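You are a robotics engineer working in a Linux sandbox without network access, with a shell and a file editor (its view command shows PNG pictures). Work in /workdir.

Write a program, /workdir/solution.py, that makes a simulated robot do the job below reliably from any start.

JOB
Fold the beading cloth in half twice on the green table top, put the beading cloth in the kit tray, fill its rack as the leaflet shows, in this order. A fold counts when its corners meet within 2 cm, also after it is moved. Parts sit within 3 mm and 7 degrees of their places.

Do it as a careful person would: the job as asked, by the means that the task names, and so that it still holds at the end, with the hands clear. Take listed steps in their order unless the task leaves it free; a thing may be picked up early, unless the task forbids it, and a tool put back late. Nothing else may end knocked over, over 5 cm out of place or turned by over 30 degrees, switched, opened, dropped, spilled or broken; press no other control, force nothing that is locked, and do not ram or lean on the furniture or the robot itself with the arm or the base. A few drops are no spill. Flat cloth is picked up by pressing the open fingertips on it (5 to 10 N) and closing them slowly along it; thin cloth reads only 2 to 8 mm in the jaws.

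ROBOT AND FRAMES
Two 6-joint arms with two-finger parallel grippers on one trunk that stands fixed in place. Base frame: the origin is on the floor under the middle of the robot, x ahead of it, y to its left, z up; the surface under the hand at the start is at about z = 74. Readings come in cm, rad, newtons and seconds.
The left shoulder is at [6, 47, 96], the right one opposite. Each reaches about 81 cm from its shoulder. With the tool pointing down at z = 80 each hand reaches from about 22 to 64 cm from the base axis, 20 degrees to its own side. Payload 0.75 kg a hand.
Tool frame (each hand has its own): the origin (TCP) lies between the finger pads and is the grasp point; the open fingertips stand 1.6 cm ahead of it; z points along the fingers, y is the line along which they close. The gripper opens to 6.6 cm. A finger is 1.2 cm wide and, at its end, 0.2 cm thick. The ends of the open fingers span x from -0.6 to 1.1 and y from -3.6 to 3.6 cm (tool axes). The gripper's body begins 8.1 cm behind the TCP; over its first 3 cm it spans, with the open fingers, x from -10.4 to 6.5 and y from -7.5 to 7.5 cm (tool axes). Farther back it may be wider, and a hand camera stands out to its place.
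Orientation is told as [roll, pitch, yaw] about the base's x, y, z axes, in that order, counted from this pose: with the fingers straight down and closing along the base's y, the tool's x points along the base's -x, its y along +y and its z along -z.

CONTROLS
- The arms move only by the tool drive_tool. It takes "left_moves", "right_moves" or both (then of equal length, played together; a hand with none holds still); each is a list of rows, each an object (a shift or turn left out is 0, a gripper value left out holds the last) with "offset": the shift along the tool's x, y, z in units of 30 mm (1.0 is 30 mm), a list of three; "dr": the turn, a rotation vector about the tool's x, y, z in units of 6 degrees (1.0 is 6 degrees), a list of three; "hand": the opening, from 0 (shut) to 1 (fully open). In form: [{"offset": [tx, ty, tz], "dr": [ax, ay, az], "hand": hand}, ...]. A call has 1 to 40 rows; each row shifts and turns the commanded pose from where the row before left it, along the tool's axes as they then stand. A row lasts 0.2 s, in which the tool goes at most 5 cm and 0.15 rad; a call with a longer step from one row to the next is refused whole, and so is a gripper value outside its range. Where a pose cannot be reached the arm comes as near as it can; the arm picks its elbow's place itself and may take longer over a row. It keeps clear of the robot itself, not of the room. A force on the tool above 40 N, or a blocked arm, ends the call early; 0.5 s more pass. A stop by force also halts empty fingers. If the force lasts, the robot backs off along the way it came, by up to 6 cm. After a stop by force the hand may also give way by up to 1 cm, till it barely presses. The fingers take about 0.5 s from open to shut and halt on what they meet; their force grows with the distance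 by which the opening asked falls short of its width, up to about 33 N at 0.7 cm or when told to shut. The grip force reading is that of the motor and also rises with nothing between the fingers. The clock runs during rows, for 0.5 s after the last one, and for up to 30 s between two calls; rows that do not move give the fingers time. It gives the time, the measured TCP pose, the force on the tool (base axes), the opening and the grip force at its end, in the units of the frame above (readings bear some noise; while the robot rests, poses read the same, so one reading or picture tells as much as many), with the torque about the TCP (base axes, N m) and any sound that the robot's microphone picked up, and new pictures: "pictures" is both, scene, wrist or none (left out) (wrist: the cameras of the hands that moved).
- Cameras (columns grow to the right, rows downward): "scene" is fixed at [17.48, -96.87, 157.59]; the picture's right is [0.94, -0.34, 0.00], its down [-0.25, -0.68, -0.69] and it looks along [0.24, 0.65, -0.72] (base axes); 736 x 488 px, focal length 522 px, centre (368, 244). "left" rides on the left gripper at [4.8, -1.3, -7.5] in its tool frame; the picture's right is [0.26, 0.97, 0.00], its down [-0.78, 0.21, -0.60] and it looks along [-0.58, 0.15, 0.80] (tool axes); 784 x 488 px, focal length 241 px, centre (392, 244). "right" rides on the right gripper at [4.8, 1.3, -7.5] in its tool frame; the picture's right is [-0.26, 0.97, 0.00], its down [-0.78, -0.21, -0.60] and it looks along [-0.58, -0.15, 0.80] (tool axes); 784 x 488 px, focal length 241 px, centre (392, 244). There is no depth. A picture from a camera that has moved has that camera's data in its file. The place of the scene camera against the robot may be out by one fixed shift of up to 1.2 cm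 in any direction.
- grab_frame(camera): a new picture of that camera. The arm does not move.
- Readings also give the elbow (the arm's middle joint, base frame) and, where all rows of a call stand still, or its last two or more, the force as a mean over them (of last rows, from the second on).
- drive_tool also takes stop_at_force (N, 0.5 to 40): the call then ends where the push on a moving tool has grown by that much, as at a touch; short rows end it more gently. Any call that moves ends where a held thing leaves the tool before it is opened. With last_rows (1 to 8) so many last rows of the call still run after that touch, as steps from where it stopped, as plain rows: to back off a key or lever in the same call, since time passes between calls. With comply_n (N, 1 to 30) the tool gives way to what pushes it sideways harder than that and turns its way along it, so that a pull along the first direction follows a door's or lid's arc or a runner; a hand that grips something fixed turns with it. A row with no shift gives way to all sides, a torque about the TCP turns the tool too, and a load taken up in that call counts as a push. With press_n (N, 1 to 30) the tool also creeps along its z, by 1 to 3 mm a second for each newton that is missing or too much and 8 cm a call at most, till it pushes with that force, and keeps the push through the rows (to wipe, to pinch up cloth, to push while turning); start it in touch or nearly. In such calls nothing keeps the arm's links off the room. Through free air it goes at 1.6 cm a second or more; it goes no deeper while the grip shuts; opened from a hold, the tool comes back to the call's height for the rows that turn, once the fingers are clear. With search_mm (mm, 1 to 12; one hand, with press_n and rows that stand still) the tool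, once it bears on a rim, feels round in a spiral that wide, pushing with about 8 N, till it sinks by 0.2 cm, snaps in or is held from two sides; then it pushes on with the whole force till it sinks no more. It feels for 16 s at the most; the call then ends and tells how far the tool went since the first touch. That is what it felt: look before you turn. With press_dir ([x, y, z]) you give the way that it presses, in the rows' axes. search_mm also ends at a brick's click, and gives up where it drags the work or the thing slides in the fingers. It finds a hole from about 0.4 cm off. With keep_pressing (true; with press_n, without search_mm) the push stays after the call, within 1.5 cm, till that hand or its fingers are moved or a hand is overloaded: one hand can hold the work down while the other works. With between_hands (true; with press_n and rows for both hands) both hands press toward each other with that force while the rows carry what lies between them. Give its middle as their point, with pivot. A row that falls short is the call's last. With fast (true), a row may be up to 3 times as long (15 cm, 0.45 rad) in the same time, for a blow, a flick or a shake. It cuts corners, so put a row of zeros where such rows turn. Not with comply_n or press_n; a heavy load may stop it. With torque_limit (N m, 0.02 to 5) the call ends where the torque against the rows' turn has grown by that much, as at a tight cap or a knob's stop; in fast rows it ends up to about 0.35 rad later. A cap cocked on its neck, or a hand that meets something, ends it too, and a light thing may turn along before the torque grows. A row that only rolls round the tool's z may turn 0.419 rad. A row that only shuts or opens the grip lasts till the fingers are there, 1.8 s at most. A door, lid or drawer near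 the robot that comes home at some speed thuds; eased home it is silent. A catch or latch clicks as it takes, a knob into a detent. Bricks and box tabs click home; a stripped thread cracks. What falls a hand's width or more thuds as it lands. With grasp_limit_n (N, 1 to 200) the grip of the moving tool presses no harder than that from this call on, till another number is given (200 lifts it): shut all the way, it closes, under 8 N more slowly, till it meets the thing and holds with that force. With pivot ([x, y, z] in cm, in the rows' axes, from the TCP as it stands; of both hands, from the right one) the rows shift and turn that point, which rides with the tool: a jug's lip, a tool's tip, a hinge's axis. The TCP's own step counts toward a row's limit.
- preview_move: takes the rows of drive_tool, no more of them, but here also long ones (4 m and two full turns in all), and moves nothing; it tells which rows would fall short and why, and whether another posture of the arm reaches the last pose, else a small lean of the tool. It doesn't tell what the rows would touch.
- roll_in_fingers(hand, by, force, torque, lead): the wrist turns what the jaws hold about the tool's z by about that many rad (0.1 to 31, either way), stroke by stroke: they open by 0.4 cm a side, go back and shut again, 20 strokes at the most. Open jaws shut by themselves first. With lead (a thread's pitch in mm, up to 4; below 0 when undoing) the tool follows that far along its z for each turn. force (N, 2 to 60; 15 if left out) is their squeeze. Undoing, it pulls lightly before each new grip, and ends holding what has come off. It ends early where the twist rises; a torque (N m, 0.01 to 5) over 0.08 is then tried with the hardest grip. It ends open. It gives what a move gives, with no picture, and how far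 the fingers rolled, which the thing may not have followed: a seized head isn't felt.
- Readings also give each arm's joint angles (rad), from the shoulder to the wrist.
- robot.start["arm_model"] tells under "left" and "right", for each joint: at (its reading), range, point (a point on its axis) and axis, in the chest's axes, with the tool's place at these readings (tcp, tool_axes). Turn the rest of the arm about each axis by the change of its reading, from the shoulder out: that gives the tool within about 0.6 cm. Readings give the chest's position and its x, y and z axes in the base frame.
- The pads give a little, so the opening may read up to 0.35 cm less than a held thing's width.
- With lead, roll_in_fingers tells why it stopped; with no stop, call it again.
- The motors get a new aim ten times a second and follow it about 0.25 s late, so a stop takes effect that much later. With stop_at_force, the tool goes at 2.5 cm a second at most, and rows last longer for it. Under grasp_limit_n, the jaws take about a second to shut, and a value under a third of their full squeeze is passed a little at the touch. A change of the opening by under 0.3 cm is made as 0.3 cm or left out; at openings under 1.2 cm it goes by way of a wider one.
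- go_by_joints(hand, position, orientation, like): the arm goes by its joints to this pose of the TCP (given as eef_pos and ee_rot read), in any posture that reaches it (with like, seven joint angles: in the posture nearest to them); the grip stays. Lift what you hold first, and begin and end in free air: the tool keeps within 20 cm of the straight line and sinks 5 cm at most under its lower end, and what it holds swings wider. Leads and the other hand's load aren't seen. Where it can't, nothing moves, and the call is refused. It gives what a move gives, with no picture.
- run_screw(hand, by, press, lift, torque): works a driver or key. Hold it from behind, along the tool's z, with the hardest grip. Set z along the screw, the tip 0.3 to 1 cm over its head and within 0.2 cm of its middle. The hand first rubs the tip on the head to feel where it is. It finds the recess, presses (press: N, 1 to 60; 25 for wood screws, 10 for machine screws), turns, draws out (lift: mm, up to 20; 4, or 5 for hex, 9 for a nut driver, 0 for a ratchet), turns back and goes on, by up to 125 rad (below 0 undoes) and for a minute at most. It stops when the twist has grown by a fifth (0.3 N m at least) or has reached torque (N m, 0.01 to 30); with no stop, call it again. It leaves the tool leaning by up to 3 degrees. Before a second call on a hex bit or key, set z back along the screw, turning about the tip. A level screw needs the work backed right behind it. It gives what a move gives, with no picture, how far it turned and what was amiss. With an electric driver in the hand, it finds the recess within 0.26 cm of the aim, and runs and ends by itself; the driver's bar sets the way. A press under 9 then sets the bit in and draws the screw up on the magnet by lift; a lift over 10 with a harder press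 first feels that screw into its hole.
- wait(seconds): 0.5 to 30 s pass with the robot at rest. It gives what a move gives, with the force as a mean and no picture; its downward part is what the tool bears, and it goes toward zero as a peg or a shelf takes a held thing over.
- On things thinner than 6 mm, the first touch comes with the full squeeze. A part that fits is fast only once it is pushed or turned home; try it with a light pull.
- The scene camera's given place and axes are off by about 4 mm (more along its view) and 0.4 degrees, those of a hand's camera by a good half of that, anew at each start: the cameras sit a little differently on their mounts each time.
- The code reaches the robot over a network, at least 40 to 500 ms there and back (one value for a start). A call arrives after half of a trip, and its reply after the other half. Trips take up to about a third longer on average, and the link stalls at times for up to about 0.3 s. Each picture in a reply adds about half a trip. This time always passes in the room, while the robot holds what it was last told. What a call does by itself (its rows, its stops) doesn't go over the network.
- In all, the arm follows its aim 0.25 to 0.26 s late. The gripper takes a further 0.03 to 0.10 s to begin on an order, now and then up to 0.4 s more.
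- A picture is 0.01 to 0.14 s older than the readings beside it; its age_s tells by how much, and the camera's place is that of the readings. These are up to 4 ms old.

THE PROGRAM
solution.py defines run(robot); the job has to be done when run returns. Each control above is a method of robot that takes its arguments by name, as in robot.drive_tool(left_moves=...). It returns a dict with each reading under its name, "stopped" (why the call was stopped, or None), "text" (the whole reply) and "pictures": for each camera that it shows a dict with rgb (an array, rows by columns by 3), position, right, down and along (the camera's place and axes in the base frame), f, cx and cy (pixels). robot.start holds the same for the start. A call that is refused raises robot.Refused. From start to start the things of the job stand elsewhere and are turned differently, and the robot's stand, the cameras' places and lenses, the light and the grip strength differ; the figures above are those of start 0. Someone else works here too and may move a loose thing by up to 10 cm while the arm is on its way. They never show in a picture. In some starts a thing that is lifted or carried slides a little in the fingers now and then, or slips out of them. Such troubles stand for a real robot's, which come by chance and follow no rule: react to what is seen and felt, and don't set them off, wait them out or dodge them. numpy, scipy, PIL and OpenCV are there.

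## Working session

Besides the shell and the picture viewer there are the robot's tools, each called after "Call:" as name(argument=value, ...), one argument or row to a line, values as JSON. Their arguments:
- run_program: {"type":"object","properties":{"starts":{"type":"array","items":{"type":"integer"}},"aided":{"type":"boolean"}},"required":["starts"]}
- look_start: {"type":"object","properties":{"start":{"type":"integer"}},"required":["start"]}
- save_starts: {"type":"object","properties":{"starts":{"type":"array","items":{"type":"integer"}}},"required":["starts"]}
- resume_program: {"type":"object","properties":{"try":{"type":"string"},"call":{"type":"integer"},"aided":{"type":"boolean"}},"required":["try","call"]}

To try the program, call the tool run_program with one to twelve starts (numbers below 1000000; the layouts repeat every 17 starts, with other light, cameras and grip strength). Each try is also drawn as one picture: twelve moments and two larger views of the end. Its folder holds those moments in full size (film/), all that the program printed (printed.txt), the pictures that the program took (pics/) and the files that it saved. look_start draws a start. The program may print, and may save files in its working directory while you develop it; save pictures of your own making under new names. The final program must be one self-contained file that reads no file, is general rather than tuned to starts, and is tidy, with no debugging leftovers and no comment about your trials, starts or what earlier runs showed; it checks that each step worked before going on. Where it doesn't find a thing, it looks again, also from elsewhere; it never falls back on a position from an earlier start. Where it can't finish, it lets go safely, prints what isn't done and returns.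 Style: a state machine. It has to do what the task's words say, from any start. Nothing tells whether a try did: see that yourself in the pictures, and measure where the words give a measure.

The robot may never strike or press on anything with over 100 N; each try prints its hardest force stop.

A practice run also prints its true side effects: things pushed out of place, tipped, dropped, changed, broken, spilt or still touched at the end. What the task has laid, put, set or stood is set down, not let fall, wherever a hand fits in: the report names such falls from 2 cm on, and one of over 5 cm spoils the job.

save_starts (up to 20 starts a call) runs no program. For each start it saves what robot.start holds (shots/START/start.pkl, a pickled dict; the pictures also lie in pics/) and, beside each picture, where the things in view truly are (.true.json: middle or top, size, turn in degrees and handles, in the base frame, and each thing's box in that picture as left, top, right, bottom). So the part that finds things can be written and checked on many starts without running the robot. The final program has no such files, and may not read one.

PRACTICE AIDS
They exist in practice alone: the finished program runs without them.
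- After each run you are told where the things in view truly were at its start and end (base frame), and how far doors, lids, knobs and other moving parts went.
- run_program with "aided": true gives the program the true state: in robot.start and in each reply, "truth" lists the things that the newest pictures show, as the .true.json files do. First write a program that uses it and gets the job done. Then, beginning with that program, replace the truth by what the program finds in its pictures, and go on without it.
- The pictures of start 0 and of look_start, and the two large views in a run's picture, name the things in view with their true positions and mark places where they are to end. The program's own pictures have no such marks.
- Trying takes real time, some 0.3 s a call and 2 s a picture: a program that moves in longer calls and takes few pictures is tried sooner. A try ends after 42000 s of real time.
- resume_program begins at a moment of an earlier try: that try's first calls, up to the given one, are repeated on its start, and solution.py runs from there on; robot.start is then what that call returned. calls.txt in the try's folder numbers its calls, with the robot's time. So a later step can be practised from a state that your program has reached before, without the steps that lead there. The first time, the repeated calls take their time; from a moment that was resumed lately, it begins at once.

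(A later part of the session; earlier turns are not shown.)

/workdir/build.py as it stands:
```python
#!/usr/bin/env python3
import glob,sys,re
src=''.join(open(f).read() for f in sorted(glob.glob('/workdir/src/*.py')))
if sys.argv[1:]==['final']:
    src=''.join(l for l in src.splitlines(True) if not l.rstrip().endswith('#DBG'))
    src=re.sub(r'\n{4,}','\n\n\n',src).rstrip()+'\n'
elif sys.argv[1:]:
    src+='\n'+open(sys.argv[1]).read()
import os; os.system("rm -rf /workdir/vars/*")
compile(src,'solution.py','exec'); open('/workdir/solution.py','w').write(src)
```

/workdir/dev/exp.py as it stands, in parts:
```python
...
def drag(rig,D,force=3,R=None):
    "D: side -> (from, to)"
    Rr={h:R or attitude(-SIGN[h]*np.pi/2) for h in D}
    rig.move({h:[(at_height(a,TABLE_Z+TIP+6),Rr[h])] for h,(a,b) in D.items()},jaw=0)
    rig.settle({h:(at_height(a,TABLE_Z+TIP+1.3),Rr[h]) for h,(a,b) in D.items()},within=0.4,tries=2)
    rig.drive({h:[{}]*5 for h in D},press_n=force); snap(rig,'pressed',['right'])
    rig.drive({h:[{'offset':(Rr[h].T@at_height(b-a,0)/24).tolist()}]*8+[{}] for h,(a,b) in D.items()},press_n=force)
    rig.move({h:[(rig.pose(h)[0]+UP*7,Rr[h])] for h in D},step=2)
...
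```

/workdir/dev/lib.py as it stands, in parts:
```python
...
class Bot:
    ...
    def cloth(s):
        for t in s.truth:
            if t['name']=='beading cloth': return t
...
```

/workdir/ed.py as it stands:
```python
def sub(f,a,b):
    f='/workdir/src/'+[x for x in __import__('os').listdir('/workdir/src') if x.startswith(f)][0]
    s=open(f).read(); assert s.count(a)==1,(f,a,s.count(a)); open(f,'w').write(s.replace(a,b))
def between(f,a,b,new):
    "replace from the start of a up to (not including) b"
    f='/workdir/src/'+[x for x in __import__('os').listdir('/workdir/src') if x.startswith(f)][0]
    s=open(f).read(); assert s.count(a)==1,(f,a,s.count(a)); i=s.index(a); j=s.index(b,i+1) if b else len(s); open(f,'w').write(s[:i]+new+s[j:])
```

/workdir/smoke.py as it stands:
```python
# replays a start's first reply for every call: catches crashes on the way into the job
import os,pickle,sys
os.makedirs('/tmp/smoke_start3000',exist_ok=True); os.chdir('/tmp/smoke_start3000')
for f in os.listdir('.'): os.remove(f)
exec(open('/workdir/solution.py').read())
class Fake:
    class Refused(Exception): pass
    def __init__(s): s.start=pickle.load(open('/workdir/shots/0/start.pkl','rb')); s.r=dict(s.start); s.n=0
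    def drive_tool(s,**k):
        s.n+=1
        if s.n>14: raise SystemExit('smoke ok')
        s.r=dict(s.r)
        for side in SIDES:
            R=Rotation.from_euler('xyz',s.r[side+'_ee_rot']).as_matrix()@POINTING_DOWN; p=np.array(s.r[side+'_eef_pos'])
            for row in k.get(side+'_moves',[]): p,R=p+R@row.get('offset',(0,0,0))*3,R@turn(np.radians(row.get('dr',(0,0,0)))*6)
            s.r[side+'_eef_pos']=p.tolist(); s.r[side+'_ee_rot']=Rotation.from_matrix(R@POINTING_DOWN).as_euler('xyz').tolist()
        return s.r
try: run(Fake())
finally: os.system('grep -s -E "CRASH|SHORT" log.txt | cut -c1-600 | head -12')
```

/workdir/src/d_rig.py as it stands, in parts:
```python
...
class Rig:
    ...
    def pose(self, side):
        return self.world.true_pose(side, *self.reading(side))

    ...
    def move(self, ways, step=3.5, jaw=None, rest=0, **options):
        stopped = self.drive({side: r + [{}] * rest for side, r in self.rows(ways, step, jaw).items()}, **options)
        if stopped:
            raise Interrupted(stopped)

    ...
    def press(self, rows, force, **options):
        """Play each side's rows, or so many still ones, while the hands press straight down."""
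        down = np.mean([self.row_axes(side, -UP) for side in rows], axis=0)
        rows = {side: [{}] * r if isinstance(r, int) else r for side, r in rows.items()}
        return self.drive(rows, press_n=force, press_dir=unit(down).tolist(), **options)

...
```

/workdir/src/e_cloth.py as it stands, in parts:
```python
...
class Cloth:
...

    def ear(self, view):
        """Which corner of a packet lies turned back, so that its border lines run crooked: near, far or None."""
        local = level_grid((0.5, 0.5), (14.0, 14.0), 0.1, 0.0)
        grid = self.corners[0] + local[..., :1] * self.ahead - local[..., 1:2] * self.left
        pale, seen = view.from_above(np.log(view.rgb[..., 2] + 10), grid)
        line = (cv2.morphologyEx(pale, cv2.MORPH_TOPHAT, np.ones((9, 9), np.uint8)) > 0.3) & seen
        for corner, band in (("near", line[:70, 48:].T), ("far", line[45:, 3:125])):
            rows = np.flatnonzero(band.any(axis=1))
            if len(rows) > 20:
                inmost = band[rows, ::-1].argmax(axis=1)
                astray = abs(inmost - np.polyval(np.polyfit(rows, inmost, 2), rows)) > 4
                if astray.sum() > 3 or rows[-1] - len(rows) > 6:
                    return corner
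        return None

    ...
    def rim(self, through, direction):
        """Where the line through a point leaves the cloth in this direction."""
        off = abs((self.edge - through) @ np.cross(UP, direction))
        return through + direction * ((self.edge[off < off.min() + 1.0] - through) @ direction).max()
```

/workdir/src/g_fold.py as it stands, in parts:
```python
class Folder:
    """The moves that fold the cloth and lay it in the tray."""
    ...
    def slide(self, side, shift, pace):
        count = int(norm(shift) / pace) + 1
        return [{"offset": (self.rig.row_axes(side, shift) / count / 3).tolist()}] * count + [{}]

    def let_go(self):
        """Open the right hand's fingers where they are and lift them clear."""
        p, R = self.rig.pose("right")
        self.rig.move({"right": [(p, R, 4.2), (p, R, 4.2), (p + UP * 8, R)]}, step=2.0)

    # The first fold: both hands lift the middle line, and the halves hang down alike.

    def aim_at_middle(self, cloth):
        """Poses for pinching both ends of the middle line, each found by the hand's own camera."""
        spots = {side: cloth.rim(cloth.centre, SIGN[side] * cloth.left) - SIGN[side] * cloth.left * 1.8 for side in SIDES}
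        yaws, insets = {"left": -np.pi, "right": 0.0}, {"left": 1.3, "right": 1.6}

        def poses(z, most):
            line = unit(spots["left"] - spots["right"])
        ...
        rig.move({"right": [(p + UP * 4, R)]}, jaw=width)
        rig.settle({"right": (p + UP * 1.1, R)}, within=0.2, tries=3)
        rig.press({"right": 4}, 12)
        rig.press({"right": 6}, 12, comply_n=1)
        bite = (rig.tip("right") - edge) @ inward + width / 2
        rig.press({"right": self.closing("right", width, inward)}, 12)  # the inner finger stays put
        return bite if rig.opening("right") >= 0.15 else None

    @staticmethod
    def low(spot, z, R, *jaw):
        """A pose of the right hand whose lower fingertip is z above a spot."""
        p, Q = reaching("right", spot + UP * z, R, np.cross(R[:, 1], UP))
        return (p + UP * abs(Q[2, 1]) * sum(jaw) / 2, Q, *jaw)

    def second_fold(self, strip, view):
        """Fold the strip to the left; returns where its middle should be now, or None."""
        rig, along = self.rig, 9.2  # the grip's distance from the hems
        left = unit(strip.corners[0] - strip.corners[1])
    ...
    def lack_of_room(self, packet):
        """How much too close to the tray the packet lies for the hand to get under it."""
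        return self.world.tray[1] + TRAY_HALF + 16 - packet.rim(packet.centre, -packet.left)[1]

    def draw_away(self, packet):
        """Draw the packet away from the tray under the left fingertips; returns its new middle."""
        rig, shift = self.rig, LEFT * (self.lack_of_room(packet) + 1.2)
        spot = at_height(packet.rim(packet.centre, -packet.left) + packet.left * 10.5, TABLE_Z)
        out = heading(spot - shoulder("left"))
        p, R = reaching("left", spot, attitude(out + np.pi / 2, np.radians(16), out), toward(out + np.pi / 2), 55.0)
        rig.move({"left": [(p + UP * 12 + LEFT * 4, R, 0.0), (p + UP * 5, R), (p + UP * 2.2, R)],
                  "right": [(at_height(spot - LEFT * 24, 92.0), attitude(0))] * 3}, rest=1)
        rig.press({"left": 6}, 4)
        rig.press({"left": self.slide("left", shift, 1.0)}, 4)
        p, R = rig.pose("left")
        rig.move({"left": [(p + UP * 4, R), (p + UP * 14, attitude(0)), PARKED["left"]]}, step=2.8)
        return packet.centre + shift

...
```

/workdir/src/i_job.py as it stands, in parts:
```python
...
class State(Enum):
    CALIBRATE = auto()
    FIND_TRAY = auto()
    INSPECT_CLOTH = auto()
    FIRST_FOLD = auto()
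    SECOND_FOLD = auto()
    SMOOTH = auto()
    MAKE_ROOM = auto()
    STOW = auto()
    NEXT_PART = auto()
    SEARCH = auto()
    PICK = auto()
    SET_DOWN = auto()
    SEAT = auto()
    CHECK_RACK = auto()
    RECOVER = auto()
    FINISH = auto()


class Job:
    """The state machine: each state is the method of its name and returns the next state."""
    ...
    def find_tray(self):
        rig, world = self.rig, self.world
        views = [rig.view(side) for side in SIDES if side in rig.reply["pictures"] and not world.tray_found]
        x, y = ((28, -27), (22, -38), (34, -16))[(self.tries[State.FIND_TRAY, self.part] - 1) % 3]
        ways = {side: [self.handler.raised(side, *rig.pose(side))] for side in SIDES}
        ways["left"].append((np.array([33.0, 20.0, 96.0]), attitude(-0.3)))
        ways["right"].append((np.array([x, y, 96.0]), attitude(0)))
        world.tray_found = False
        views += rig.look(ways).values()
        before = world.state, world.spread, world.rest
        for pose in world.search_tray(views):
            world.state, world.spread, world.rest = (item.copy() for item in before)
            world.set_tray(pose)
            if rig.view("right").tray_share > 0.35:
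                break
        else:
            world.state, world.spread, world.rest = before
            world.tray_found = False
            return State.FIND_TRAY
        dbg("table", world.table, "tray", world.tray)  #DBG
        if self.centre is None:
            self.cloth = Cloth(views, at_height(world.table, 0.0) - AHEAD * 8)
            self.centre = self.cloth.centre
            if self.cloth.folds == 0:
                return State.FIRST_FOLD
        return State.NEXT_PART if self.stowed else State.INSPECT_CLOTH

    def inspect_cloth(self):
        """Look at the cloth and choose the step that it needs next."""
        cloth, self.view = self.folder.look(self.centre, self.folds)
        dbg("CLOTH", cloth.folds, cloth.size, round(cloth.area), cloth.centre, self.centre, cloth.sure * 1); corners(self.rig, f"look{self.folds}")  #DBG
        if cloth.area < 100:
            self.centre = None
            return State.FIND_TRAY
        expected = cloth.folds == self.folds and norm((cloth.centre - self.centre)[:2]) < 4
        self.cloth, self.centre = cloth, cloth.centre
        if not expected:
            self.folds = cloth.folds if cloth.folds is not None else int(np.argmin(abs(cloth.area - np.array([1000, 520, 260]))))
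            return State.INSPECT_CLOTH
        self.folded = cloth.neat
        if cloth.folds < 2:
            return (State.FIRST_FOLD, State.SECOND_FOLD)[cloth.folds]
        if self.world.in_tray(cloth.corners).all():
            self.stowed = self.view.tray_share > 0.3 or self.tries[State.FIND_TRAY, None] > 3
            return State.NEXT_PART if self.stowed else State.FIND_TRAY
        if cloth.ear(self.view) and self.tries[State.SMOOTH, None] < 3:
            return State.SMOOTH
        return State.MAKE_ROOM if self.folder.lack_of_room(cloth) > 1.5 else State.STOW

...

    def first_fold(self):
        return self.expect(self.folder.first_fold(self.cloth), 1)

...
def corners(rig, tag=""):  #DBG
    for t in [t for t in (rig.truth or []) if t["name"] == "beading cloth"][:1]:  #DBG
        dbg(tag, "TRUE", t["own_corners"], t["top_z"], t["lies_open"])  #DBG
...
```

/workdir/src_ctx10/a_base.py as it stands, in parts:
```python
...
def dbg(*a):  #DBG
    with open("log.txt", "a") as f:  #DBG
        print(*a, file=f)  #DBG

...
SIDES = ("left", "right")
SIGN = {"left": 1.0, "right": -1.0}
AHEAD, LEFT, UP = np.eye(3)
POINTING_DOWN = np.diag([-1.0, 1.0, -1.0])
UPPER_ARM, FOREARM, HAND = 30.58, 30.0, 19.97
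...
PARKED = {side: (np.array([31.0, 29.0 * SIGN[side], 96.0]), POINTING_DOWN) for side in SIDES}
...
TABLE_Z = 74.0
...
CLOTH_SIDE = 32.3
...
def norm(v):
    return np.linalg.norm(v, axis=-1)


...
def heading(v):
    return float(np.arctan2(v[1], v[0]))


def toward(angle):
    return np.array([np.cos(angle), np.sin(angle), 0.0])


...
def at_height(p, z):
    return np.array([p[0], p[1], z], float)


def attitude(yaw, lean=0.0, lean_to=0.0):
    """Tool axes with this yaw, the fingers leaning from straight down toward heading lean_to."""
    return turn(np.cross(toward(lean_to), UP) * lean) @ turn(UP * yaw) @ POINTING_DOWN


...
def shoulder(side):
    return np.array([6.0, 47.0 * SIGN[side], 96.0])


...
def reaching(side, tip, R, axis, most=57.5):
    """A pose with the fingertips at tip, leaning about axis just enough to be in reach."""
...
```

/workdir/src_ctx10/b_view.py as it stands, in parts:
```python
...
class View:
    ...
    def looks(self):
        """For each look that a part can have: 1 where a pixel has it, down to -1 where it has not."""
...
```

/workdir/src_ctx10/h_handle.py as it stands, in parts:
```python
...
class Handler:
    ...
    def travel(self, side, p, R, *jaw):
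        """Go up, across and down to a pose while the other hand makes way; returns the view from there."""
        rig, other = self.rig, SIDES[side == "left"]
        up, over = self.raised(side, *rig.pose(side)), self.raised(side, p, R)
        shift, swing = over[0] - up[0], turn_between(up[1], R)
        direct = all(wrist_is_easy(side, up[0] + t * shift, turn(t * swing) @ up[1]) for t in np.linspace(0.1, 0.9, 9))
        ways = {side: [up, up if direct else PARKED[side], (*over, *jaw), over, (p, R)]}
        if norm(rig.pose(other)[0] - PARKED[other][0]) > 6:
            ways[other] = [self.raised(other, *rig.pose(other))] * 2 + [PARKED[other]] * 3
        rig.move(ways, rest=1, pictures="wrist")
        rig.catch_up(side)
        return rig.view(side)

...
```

View /workdir/v/a.png

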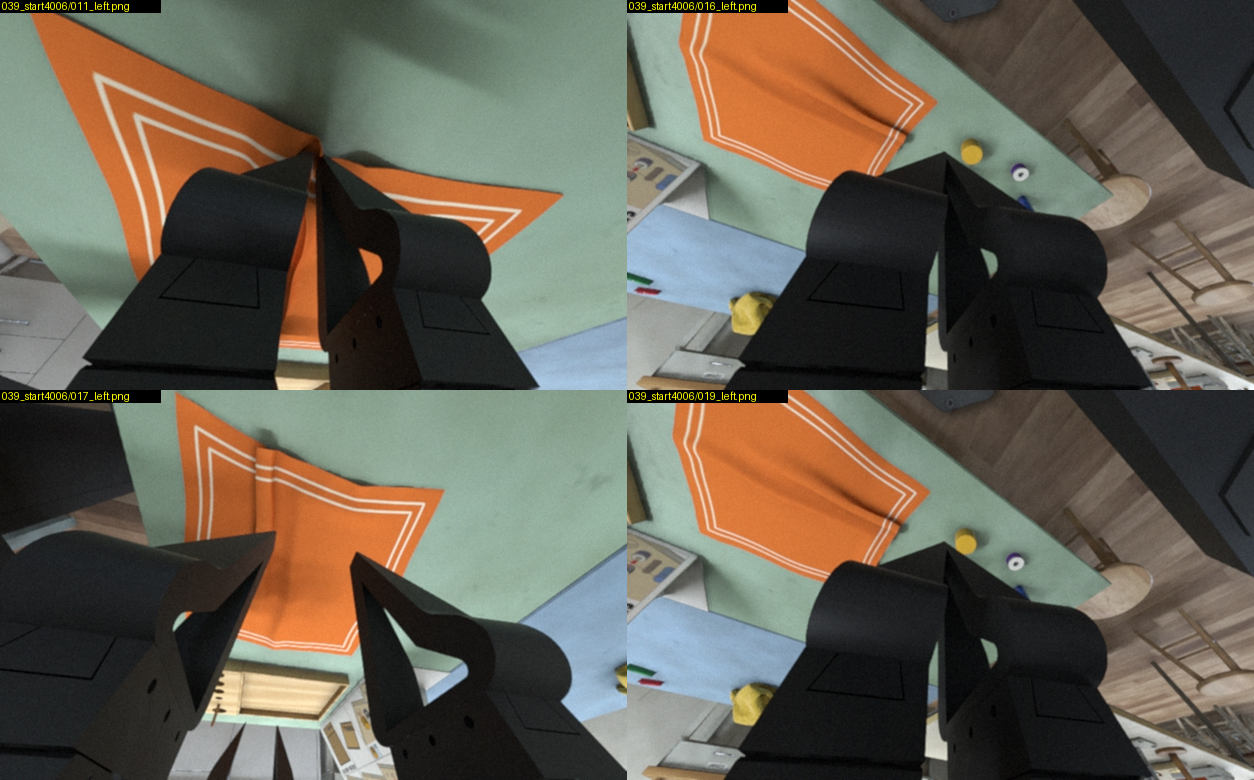

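```bash
cd /workdir; python3 - <<'E'
from ed import *
sub('g','''    # The first fold: both hands''','''    def drag(self, side, spot, shift):
        """Draw the cloth along the table under a hand's shut fingertips."""
        rig, outward, out = self.rig, LEFT * SIGN[side], heading(spot - shoulder(side))
        R = attitude(out + SIGN[side] * np.pi / 2, np.radians(16), out)
        p, R = reaching(side, at_height(spot, TABLE_Z), R, toward(out + np.pi / 2), 55.0)
        rig.move({side: [(p + UP * 12 + outward * 4, R, 0.0), (p + UP * 5, R), (p + UP * 2.2, R)],
                  OTHER[side]: [(at_height(spot - outward * 24, 92.0), attitude(0))] * 3}, rest=1)
        rig.press({side: 6}, 4)
        rig.press({side: self.slide(side, shift, 1.0)}, 4)
        p, R = rig.pose(side)
        rig.move({side: [(p + UP * 4, R), (p + UP * 14, attitude(0)), PARKED[side]]}, step=2.8)

    def flatten(self, cloth):
        """Pull a tuck out of the open cloth by drawing the near corner of its shorter side toward the robot."""
        side = max(SIDES, key=cloth.tucked)
        spot = cloth.corners[SIDES.index(side)] + (cloth.ahead - SIGN[side] * cloth.left) * 3.5
        self.drag(side, spot, -cloth.ahead * min(cloth.tucked(side) + 2.0, 7.0))

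    # The first fold: both hands''')
between('g','        rig, shift = self.rig, LEFT * (self.lack','    @staticmethod\n    def leaning','''        shift = LEFT * (self.lack_of_room(packet) + 1.2)
        self.drag("left", packet.rim(packet.centre, -packet.left) + packet.left * 10.5, shift)
        return packet.centre + shift

''')
sub('e','    def ear(self, view):','''    def tucked(self, side):
        """How much shorter than it should be the open cloth's left or right edge looks."""
        near = SIDES.index(side)
        return CLOTH_SIDE - norm(self.corners[3 - near] - self.corners[near])

    def ear(self, view):''')
sub('a','SIGN = {"left": 1.0, "right": -1.0}\n','SIGN = {"left": 1.0, "right": -1.0}\nOTHER = {"left": "right", "right": "left"}\n')
sub('h','self.rig, SIDES[side == "left"]','self.rig, OTHER[side]')
sub('i','    FIRST_FOLD = auto()\n','    FLATTEN = auto()\n    FIRST_FOLD = auto()\n')
sub('i','''        if cloth.folds < 2:
''','''        if cloth.folds == 0 and max(map(cloth.tucked, SIDES)) > 2.0 and self.tries[State.FLATTEN, None] < 4:
            return State.FLATTEN
        if cloth.folds < 2:
''')
sub('i','''    def first_fold(self):''','''    def flatten(self):
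        self.folder.flatten(self.cloth)
        return State.INSPECT_CLOTH

    def first_fold(self):''')
sub('i','''            if self.cloth.folds == 0:
                return State.FIRST_FOLD''','''            if self.cloth.folds == 0 and not self.tries[State.FIRST_FOLD, None]:
                return State.FIRST_FOLD''')
sub('i','dbg("CLOTH", cloth.folds, cloth.size,','dbg("CLOTH", cloth.folds, cloth.size, "%.1f %.1f" % tuple(map(cloth.tucked, SIDES)),')
E
cat > e25.py <<'E'
import os
START=int(os.getcwd().split('start')[-1])
_gather=Folder.gather
def gather(self,grips):
    ok=_gather(self,grips); dbg('PINCH',self.rig.calls,ok); corners(self.rig,'PINCH'); return ok
Folder.gather=gather
Job.next_part=lambda self: State.FINISH
Job.finish=lambda self: None
E
./build.py e25.py; python3 lint.py; OMP_NUM_THREADS=1 python3 smoke.py
```

```text
unused ['START', 'info', 'pairs', 'why']
long [1916]
Stopping: the step 'find tray' keeps failing.
```

Call:
run_program(
  starts=[4006,5000,5001,5002,5003,5004,5005,5006,5007,5008,5009,5010],
  aided=true,
)

```text
start 4006: the program ran to its end; ended at 205 s after 80 calls; force stops 0; side effects: none; picture: runs/040_start4006/film.png
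truly, at the start (base frame, cm): beading cloth middle [49.6, 0.0, 74.1], its own corners [[32.2, 16.0, 74.1], [33.8, -16.3, 74.1], [66.1, -15.3, 74.1], [64.5, 16.9, 74.1]], 100% lying open; green table top top [59.5, -2.0, 74.0], turned -90.0 degrees; kit tray top [55.0, -35.5, 74.5], turned -90.0 degrees; sample tube middle [58.2, 32.4, 77.2], turned -90.0 degrees; sample tube middle [47.4, 26.0, 77.2], turned 60.0 degrees; sample tube middle [41.1, 42.5, 77.2], turned -151.0 degrees; needle case middle [42.4, 28.0, 77.2], turned -74.0 degrees; thread bobbin middle [36.5, 36.3, 75.1], turned 29.0 degrees; thread bobbin middle [63.4, 44.1, 75.1], turned 97.0 degrees; beeswax cake middle [38.1, 26.0, 75.7], turned -96.0 degrees
truly, at the end (base frame, cm): beading cloth middle [53.3, -35.6, 75.0], its own corners [[44.9, -28.1, 74.8], [45.1, -28.2, 74.9], [44.9, -28.9, 75.2], [45.4, -29.0, 74.6]], 27% lying open; green table top top [59.5, -2.0, 74.0], turned -90.0 degrees; kit tray top [55.0, -35.5, 74.5], turned -90.0 degrees; sample tube middle [58.2, 32.4, 77.2], turned -90.0 degrees; sample tube middle [47.4, 26.0, 77.2], turned 60.0 degrees; sample tube middle [41.1, 42.5, 77.2], turned -151.0 degrees; needle case middle [42.4, 28.0, 77.2], turned -74.0 degrees; thread bobbin middle [36.5, 36.3, 75.1], turned 29.0 degrees; thread bobbin middle [63.4, 44.1, 75.1], turned 97.0 degrees; beeswax cake middle [38.1, 26.0, 75.7], turned -96.0 degrees; kit tray middle [51.0, -35.5, 77.5], turned -90.0 degrees; leaflet middle [79.9, -37.0, 87.3], turned -90.0 degrees

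start 5000: the program ran to its end; ended at 109 s after 46 calls; force stops 0; side effects: none; picture: runs/040_start5000/film.png
truly, at the start (base frame, cm): beading cloth middle [38.9, 1.9, 74.1], its own corners [[21.8, 18.2, 74.1], [22.9, -14.2, 74.1], [55.2, -13.7, 74.1], [54.1, 18.6, 74.1]], 100% lying open; green table top top [49.5, 3.0, 74.0], turned -90.0 degrees; kit tray top [45.0, -30.5, 74.5], turned -90.0 degrees; sample tube middle [32.9, 26.0, 77.2], turned 72.0 degrees; sample tube middle [52.4, 30.8, 77.2], turned -77.0 degrees; sample tube middle [32.3, 40.4, 77.2], turned -54.0 degrees; needle case middle [37.2, 35.8, 77.2], turned -64.0 degrees; thread bobbin middle [37.5, 29.0, 75.1], turned 85.0 degrees; thread bobbin middle [44.9, 41.6, 75.1], turned 65.0 degrees; beeswax cake middle [36.6, 55.4, 75.7], turned 62.0 degrees; kit tray middle [41.0, -30.5, 77.5], turned -90.0 degrees; leaflet middle [69.4, -31.2, 87.3], turned -91.0 degrees
truly, at the end (base frame, cm): beading cloth middle [43.3, -30.7, 74.9], its own corners [[35.1, -22.6, 74.7], [35.8, -22.7, 74.9], [36.0, -23.5, 75.2], [35.8, -22.9, 74.6]], 26% lying open; green table top top [49.5, 3.0, 74.0], turned -90.0 degrees; kit tray top [45.0, -30.5, 74.5], turned -90.0 degrees; sample tube middle [32.9, 26.0, 77.2], turned 72.0 degrees; sample tube middle [52.4, 30.8, 77.2], turned -77.0 degrees; sample tube middle [32.3, 40.4, 77.2], turned -54.0 degrees; needle case middle [37.2, 35.8, 77.2], turned -64.0 degrees; thread bobbin middle [37.5, 29.0, 75.1], turned 85.0 degrees; thread bobbin middle [44.9, 41.6, 75.1], turned 65.0 degrees; beeswax cake middle [36.6, 55.4, 75.7], turned 62.0 degrees; kit tray middle [41.0, -30.5, 77.5], turned -90.0 degrees; leaflet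 middle [69.4, -31.2, 87.3], turned -91.0 degrees

start 5001: the program ran to its end; ended at 114 s after 44 calls; force stops 0; side effects: none; picture: runs/040_start5001/film.png
truly, at the start (base frame, cm): beading cloth middle [45.4, -3.2, 74.1], its own corners [[26.7, 11.4, 74.1], [30.9, -20.7, 74.1], [63.0, -17.2, 74.1], [58.8, 14.9, 74.1]], 100% lying open; green table top top [54.5, -2.0, 74.0], turned -90.0 degrees; kit tray top [50.0, -35.5, 74.5], turned -90.0 degrees; sample tube middle [42.2, 32.1, 77.2], turned 40.0 degrees; sample tube middle [35.0, 19.2, 77.2], turned -174.0 degrees; sample tube middle [40.8, 19.1, 77.2], turned 44.0 degrees; needle case middle [33.6, 35.0, 77.2], turned -117.0 degrees; thread bobbin middle [35.0, 44.6, 75.1], turned 138.0 degrees; thread bobbin middle [48.4, 41.5, 75.1], turned -67.0 degrees; beeswax cake middle [30.6, 26.5, 75.7], turned -24.0 degrees; kit tray middle [46.0, -35.5, 77.5], turned -90.0 degrees
truly, at the end (base frame, cm): beading cloth middle [49.1, -35.8, 75.0], its own corners [[41.1, -27.8, 74.8], [41.3, -28.2, 74.9], [41.3, -28.7, 75.3], [41.5, -28.2, 74.6]], 26% lying open; green table top top [54.5, -2.0, 74.0], turned -90.0 degrees; kit tray top [50.0, -35.5, 74.5], turned -90.0 degrees; sample tube middle [42.2, 32.1, 77.2], turned 40.0 degrees; sample tube middle [35.0, 19.2, 77.2], turned -174.0 degrees; sample tube middle [40.8, 19.1, 77.2], turned 44.0 degrees; needle case middle [33.6, 35.0, 77.2], turned -117.0 degrees; thread bobbin middle [35.0, 44.6, 75.1], turned 138.0 degrees; thread bobbin middle [48.4, 41.5, 75.1], turned -67.0 degrees; beeswax cake middle [30.6, 26.5, 75.7], turned -24.0 degrees; kit tray middle [46.0, -35.5, 77.5], turned -90.0 degrees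; leaflet middle [74.9, -37.8, 87.3], turned -90.0 degrees

start 5002: the program ran to its end; ended at 119 s after 44 calls; force stops 0; side effects: none; picture: runs/040_start5002/film.png
truly, at the start (base frame, cm): beading cloth middle [44.9, -0.8, 74.1], its own corners [[27.8, 15.5, 74.1], [28.8, -16.8, 74.1], [61.1, -16.4, 74.1], [60.1, 15.9, 74.1]], 100% lying open; green table top top [54.5, -2.0, 74.0], turned -90.0 degrees; kit tray top [50.0, -35.5, 74.5], turned -90.0 degrees; sample tube middle [32.6, 49.4, 77.2], turned -91.0 degrees; sample tube middle [34.0, 26.2, 77.2], turned 34.0 degrees; sample tube middle [37.0, 38.4, 77.2], turned -169.0 degrees; needle case middle [47.4, 19.1, 77.2], turned -80.0 degrees; thread bobbin middle [37.8, 47.8, 75.1], turned -40.0 degrees; thread bobbin middle [43.0, 23.6, 75.1], turned -31.0 degrees; beeswax cake middle [56.9, 22.9, 75.7], turned -15.0 degrees
truly, at the end (base frame, cm): beading cloth middle [48.5, -35.1, 75.0], its own corners [[39.9, -27.7, 74.8], [40.1, -28.0, 74.9], [40.2, -28.7, 75.1], [40.3, -28.1, 74.6]], 27% lying open; green table top top [54.5, -2.0, 74.0], turned -90.0 degrees; kit tray top [50.0, -35.5, 74.5], turned -90.0 degrees; sample tube middle [32.6, 49.4, 77.2], turned -91.0 degrees; sample tube middle [34.0, 26.2, 77.2], turned 34.0 degrees; sample tube middle [37.0, 38.4, 77.2], turned -169.0 degrees; needle case middle [47.4, 19.1, 77.2], turned -80.0 degrees; thread bobbin middle [37.8, 47.8, 75.1], turned -40.0 degrees; thread bobbin middle [43.0, 23.6, 75.1], turned -31.0 degrees; beeswax cake middle [56.9, 22.9, 75.7], turned -15.0 degrees; kit tray middle [46.0, -35.5, 77.5], turned -90.0 degrees; leaflet middle [74.5, -33.6, 87.3], turned -89.0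 degrees

start 5003: the program ran to its end; ended at 110 s after 44 calls; force stops 0; side effects: none; picture: runs/040_start5003/film.png
truly, at the start (base frame, cm): beading cloth middle [44.7, -4.2, 74.1], its own corners [[28.2, 12.7, 74.1], [28.1, -19.7, 74.1], [60.4, -20.3, 74.1], [60.5, 11.9, 74.1]], 100% lying open; green table top top [54.5, -2.0, 74.0], turned -90.0 degrees; kit tray top [50.0, -35.5, 74.5], turned -90.0 degrees; sample tube middle [61.6, 25.1, 77.2], turned -39.0 degrees; sample tube middle [36.2, 20.5, 77.2], turned -32.0 degrees; sample tube middle [34.7, 45.3, 77.2], turned -157.0 degrees; needle case middle [44.9, 35.3, 77.2], turned -100.0 degrees; thread bobbin middle [27.2, 17.8, 75.1], turned -12.0 degrees; thread bobbin middle [55.8, 37.7, 75.1], turned -144.0 degrees; beeswax cake middle [32.0, 28.9, 75.7], turned 170.0 degrees; kit tray middle [46.0, -35.5, 77.5], turned -90.0 degrees
truly, at the end (base frame, cm): beading cloth middle [48.8, -35.7, 75.0], its own corners [[41.1, -27.7, 74.8], [41.0, -28.2, 74.9], [40.9, -28.5, 75.2], [41.3, -28.3, 74.6]], 27% lying open; green table top top [54.5, -2.0, 74.0], turned -90.0 degrees; kit tray top [50.0, -35.5, 74.5], turned -90.0 degrees; sample tube middle [61.6, 25.1, 77.2], turned -39.0 degrees; sample tube middle [36.2, 20.5, 77.2], turned -32.0 degrees; sample tube middle [34.7, 45.3, 77.2], turned -157.0 degrees; needle case middle [44.9, 35.3, 77.2], turned -100.0 degrees; thread bobbin middle [27.2, 17.8, 75.1], turned -12.0 degrees; thread bobbin middle [55.8, 37.7, 75.1], turned -144.0 degrees; beeswax cake middle [32.0, 28.9, 75.7], turned 170.0 degrees; kit tray middle [46.0, -35.5, 77.5], turned -90.0 degrees; leaflet middle [74.2, -27.9, 87.3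], turned -90.0 degrees

start 5004: the program ran to its end; ended at 105 s after 44 calls; force stops 0; side effects: none; picture: runs/040_start5004/film.png
truly, at the start (base frame, cm): beading cloth middle [49.6, 0.8, 74.1], its own corners [[32.3, 16.8, 74.1], [33.8, -15.5, 74.1], [66.1, -14.5, 74.1], [64.5, 17.7, 74.1]], 100% lying open; green table top top [59.5, 3.0, 74.0], turned -90.0 degrees; kit tray top [55.0, -30.5, 74.5], turned -90.0 degrees; sample tube middle [60.6, 35.7, 77.2], turned -172.0 degrees; sample tube middle [32.8, 32.9, 77.2], turned -83.0 degrees; sample tube middle [41.4, 51.8, 77.2], turned -52.0 degrees; needle case middle [38.1, 35.2, 77.2], turned -90.0 degrees; thread bobbin middle [56.8, 44.3, 75.1], turned 25.0 degrees; thread bobbin middle [52.5, 27.3, 75.1], turned -8.0 degrees; beeswax cake middle [34.6, 40.2, 75.7], turned -114.0 degrees; kit tray middle [51.0, -30.5, 77.5], turned -90.0 degrees
truly, at the end (base frame, cm): beading cloth middle [53.5, -30.8, 75.0], its own corners [[45.2, -23.3, 74.8], [45.3, -23.4, 74.9], [45.1, -24.0, 75.1], [45.6, -24.0, 74.6]], 27% lying open; green table top top [59.5, 3.0, 74.0], turned -90.0 degrees; kit tray top [55.0, -30.6, 74.5], turned -90.0 degrees; sample tube middle [60.6, 35.7, 77.2], turned -172.0 degrees; sample tube middle [32.8, 32.9, 77.2], turned -83.0 degrees; sample tube middle [41.4, 51.8, 77.2], turned -52.0 degrees; needle case middle [38.1, 35.2, 77.2], turned -90.0 degrees; thread bobbin middle [56.8, 44.3, 75.1], turned 25.0 degrees; thread bobbin middle [52.5, 27.3, 75.1], turned -8.0 degrees; beeswax cake middle [34.6, 40.2, 75.7], turned -114.0 degrees; kit tray middle [51.0, -30.7, 77.5], turned -90.0 degrees; leaflet middle [78.8, -32.4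, 87.3], turned -90.0 degrees

start 5005: the program ran to its end; ended at 117 s after 44 calls; force stops 0; side effects: none; picture: runs/040_start5005/film.png
truly, at the start (base frame, cm): beading cloth middle [46.6, -0.1, 74.1], its own corners [[28.6, 15.4, 74.1], [31.2, -16.9, 74.1], [63.5, -14.9, 74.1], [60.9, 17.3, 74.1]], 100% lying open; green table top top [54.5, -2.0, 74.0], turned -90.0 degrees; kit tray top [50.0, -35.5, 74.5], turned -90.0 degrees; sample tube middle [40.7, 50.4, 77.2], turned -14.0 degrees; sample tube middle [37.3, 21.2, 77.2], turned -54.0 degrees; sample tube middle [32.3, 37.8, 77.2], turned -124.0 degrees; needle case middle [42.7, 29.5, 77.2], turned -59.0 degrees; thread bobbin middle [55.3, 24.5, 75.1], turned -157.0 degrees; thread bobbin middle [45.2, 18.4, 75.1], turned -110.0 degrees; beeswax cake middle [29.3, 24.5, 75.7], turned 165.0 degrees; kit tray middle [46.0, -35.5, 77.5], turned -90.0 degrees
truly, at the end (base frame, cm): beading cloth middle [48.7, -35.5, 75.0], its own corners [[40.1, -27.9, 74.8], [40.5, -28.4, 74.9], [40.4, -29.2, 75.1], [40.5, -28.4, 74.6]], 27% lying open; kit tray top [50.0, -35.5, 74.5], turned -90.0 degrees; sample tube middle [40.7, 50.4, 77.2], turned -14.0 degrees; sample tube middle [37.3, 21.2, 77.2], turned -54.0 degrees; sample tube middle [32.3, 37.8, 77.2], turned -124.0 degrees; needle case middle [42.7, 29.5, 77.2], turned -59.0 degrees; thread bobbin middle [55.3, 24.5, 75.1], turned -157.0 degrees; thread bobbin middle [45.2, 18.4, 75.1], turned -110.0 degrees; beeswax cake middle [29.3, 24.5, 75.7], turned 165.0 degrees; kit tray middle [46.0, -35.5, 77.5], turned -90.0 degrees; leaflet middle [74.9, -37.0, 87.3], turned -90.0 degrees

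start 5006: the program ran to its end; ended at 104 s after 44 calls; force stops 0; side effects: none; picture: runs/040_start5006/film.png
truly, at the start (base frame, cm): beading cloth middle [44.5, -3.1, 74.1], its own corners [[25.3, 10.8, 74.1], [30.6, -21.1, 74.1], [62.6, -16.4, 74.1], [57.2, 15.5, 74.1]], 100% lying open; green table top top [54.5, -2.0, 74.0], turned -90.0 degrees; kit tray top [50.0, -35.5, 74.5], turned -90.0 degrees; sample tube middle [35.0, 50.1, 77.2], turned 29.0 degrees; sample tube middle [27.0, 29.7, 77.2], turned 101.0 degrees; sample tube middle [38.7, 22.6, 77.2], turned -30.0 degrees; needle case middle [44.3, 35.8, 77.2], turned -113.0 degrees; thread bobbin middle [44.5, 44.1, 75.1], turned -5.0 degrees; thread bobbin middle [32.0, 31.2, 75.1], turned 139.0 degrees; beeswax cake middle [37.8, 35.9, 75.7], turned -123.0 degrees; kit tray middle [46.0, -35.5, 77.5], turned -90.0 degrees
truly, at the end (base frame, cm): beading cloth middle [48.9, -35.6, 75.0], its own corners [[41.0, -27.6, 74.8], [41.0, -28.2, 74.9], [41.0, -28.5, 75.1], [41.3, -28.2, 74.6]], 27% lying open; green table top top [54.5, -2.0, 74.0], turned -90.0 degrees; kit tray top [50.0, -35.5, 74.5], turned -90.0 degrees; sample tube middle [35.0, 50.1, 77.2], turned 29.0 degrees; sample tube middle [27.0, 29.7, 77.2], turned 101.0 degrees; sample tube middle [38.7, 22.6, 77.2], turned -30.0 degrees; needle case middle [44.3, 35.8, 77.2], turned -113.0 degrees; thread bobbin middle [44.5, 44.1, 75.1], turned -5.0 degrees; thread bobbin middle [32.0, 31.2, 75.1], turned 139.0 degrees; beeswax cake middle [37.8, 35.9, 75.7], turned -123.0 degrees; kit tray middle [46.0, -35.5, 77.5], turned -90.0 degrees; leaflet middle [73.9, -37.5, 87.3], turned -92.0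 degrees

start 5007: the program ran to its end; ended at 114 s after 44 calls; force stops 0; side effects: none; picture: runs/040_start5007/film.png
truly, at the start (base frame, cm): beading cloth middle [45.6, -4.1, 74.1], its own corners [[28.5, 12.1, 74.1], [29.6, -20.2, 74.1], [61.9, -19.6, 74.1], [60.8, 12.6, 74.1]], 100% lying open; green table top top [54.5, -2.0, 74.0], turned -90.0 degrees; kit tray top [50.0, -35.5, 74.5], turned -90.0 degrees; sample tube middle [45.8, 21.4, 77.2], turned 45.0 degrees; sample tube middle [60.5, 28.2, 77.2], turned -156.0 degrees; sample tube middle [44.8, 40.4, 77.2], turned -116.0 degrees; needle case middle [44.6, 35.2, 77.2], turned -120.0 degrees; thread bobbin middle [51.8, 51.7, 75.1], turned 119.0 degrees; thread bobbin middle [43.1, 28.7, 75.1], turned -154.0 degrees; beeswax cake middle [31.9, 41.1, 75.7], turned 45.0 degrees; kit tray middle [46.0, -35.5, 77.5], turned -90.0 degrees
truly, at the end (base frame, cm): beading cloth middle [48.8, -35.4, 75.0], its own corners [[40.5, -27.6, 74.8], [40.9, -28.0, 74.9], [40.6, -28.8, 75.0], [40.9, -27.8, 74.6]], 27% lying open; green table top top [54.5, -2.0, 74.0], turned -90.0 degrees; kit tray top [50.0, -35.5, 74.5], turned -90.0 degrees; sample tube middle [45.8, 21.4, 77.2], turned 45.0 degrees; sample tube middle [60.5, 28.2, 77.2], turned -156.0 degrees; sample tube middle [44.8, 40.4, 77.2], turned -116.0 degrees; needle case middle [44.6, 35.2, 77.2], turned -120.0 degrees; thread bobbin middle [51.8, 51.7, 75.1], turned 119.0 degrees; thread bobbin middle [43.1, 28.7, 75.1], turned -154.0 degrees; beeswax cake middle [31.9, 41.1, 75.7], turned 45.0 degrees; kit tray middle [46.0, -35.5, 77.5], turned -90.0 degrees; leaflet middle [74.2, -33.6, 87.3],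 turned -88.0 degrees

start 5008: the program ran to its end; ended at 112 s after 47 calls; force stops 0; side effects: none; picture: runs/040_start5008/film.png
truly, at the start (base frame, cm): beading cloth middle [51.6, 9.9, 74.1], its own corners [[33.6, 25.4, 74.1], [36.2, -6.9, 74.1], [68.5, -4.9, 74.1], [65.9, 27.3, 74.1]], 100% lying open; green table top top [59.5, 8.0, 74.0], turned -90.0 degrees; kit tray top [55.0, -25.5, 74.5], turned -90.0 degrees; sample tube middle [44.2, 35.5, 77.2], turned 123.0 degrees; sample tube middle [41.8, 28.5, 77.2], turned 164.0 degrees; sample tube middle [56.7, 31.7, 77.2], turned -134.0 degrees; needle case middle [33.1, 35.3, 77.2], turned -56.0 degrees; thread bobbin middle [35.2, 27.9, 75.1], turned 140.0 degrees; thread bobbin middle [59.7, 55.6, 75.1], turned 47.0 degrees; beeswax cake middle [36.7, 45.4, 75.7], turned -88.0 degrees; kit tray middle [51.0, -25.5, 77.5], turned -90.0 degrees
truly, at the end (base frame, cm): beading cloth middle [53.1, -26.2, 75.0], its own corners [[45.0, -18.7, 74.8], [44.8, -18.9, 74.9], [44.7, -19.4, 75.1], [45.4, -19.4, 74.6]], 27% lying open; green table top top [59.5, 8.0, 74.0], turned -90.0 degrees; kit tray top [55.0, -25.5, 74.5], turned -90.0 degrees; sample tube middle [44.2, 35.5, 77.2], turned 123.0 degrees; sample tube middle [41.8, 28.5, 77.2], turned 164.0 degrees; sample tube middle [56.7, 31.7, 77.2], turned -134.0 degrees; needle case middle [33.1, 35.3, 77.2], turned -56.0 degrees; thread bobbin middle [35.2, 27.9, 75.1], turned 140.0 degrees; thread bobbin middle [59.7, 55.6, 75.1], turned 47.0 degrees; beeswax cake middle [36.7, 45.4, 75.7], turned -88.0 degrees; kit tray middle [51.0, -25.5, 77.5], turned -90.0 degrees; leaflet middle [79.0, -28.1, 87.3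], turned -91.0 degrees

start 5009: the program ran to its end; ended at 169 s after 68 calls; force stops 0; side effects: none; picture: runs/040_start5009/film.png
truly, at the start (base frame, cm): beading cloth middle [49.6, 0.0, 74.1], its own corners [[32.2, 16.0, 74.1], [33.8, -16.3, 74.1], [66.1, -15.3, 74.1], [64.5, 16.9, 74.1]], 100% lying open; green table top top [59.5, -2.0, 74.0], turned -90.0 degrees; kit tray top [55.0, -35.5, 74.5], turned -90.0 degrees; sample tube middle [58.2, 32.4, 77.2], turned -90.0 degrees; sample tube middle [47.4, 26.0, 77.2], turned 60.0 degrees; sample tube middle [41.1, 42.5, 77.2], turned -151.0 degrees; needle case middle [42.4, 28.0, 77.2], turned -74.0 degrees; thread bobbin middle [36.5, 36.3, 75.1], turned 29.0 degrees; thread bobbin middle [63.4, 44.1, 75.1], turned 97.0 degrees; beeswax cake middle [38.1, 26.0, 75.7], turned -96.0 degrees
truly, at the end (base frame, cm): beading cloth middle [53.6, -35.3, 75.0], its own corners [[45.7, -27.6, 74.8], [45.8, -27.6, 74.9], [45.9, -28.1, 75.4], [46.1, -27.9, 74.6]], 26% lying open; green table top top [59.5, -2.0, 74.0], turned -90.0 degrees; kit tray top [55.0, -35.5, 74.5], turned -90.0 degrees; sample tube middle [58.2, 32.4, 77.2], turned -90.0 degrees; sample tube middle [47.4, 26.0, 77.2], turned 60.0 degrees; sample tube middle [41.1, 42.5, 77.2], turned -151.0 degrees; needle case middle [42.4, 28.0, 77.2], turned -74.0 degrees; thread bobbin middle [36.5, 36.3, 75.1], turned 29.0 degrees; thread bobbin middle [63.4, 44.1, 75.1], turned 97.0 degrees; beeswax cake middle [38.1, 26.0, 75.7], turned -96.0 degrees; kit tray middle [51.0, -35.5, 77.5], turned -90.0 degrees; leaflet middle [79.9, -37.0, 87.3], turned -90.0 degrees

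start 5010: the program ran to its end; ended at 91 s after 40 calls; force stops 0; side effects: none; picture: runs/040_start5010/film.png
truly, at the start (base frame, cm): beading cloth middle [38.5, -6.9, 74.1], its own corners [[20.7, 8.8, 74.1], [22.9, -23.5, 74.1], [55.2, -21.9, 74.1], [53.0, 10.3, 74.1]], 100% lying open; green table top top [49.5, -7.0, 74.0], turned -90.0 degrees; kit tray top [45.0, -40.5, 74.5], turned -90.0 degrees; sample tube middle [52.0, 35.1, 77.2], turned 145.0 degrees; sample tube middle [37.5, 31.7, 77.2], turned -78.0 degrees; sample tube middle [56.3, 22.1, 77.2], turned -84.0 degrees; needle case middle [26.5, 13.1, 77.2], turned -75.0 degrees; thread bobbin middle [36.5, 18.6, 75.1], turned 109.0 degrees; thread bobbin middle [37.9, 14.0, 75.1], turned 4.0 degrees; beeswax cake middle [45.7, 24.8, 75.7], turned 29.0 degrees; kit tray middle [41.0, -40.5, 77.5], turned -90.0 degrees
truly, at the end (base frame, cm): beading cloth middle [44.3, -40.0, 75.0], its own corners [[35.9, -32.2, 74.8], [36.1, -32.6, 74.9], [36.3, -33.3, 75.1], [36.4, -32.7, 74.6]], 27% lying open; green table top top [49.5, -7.0, 74.0], turned -90.0 degrees; kit tray top [45.0, -40.5, 74.5], turned -90.0 degrees; sample tube middle [52.0, 35.1, 77.2], turned 145.0 degrees; sample tube middle [37.5, 31.7, 77.2], turned -78.0 degrees; sample tube middle [56.3, 22.1, 77.2], turned -84.0 degrees; needle case middle [26.5, 13.1, 77.2], turned -75.0 degrees; thread bobbin middle [36.5, 18.6, 75.1], turned 109.0 degrees; thread bobbin middle [37.9, 14.0, 75.1], turned 4.0 degrees; beeswax cake middle [45.7, 24.8, 75.7], turned 29.0 degrees; kit tray middle [41.0, -40.5, 77.5], turned -90.0 degrees; leaflet middle [69.3, -39.0, 87.3], turned -91.0 degrees
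```

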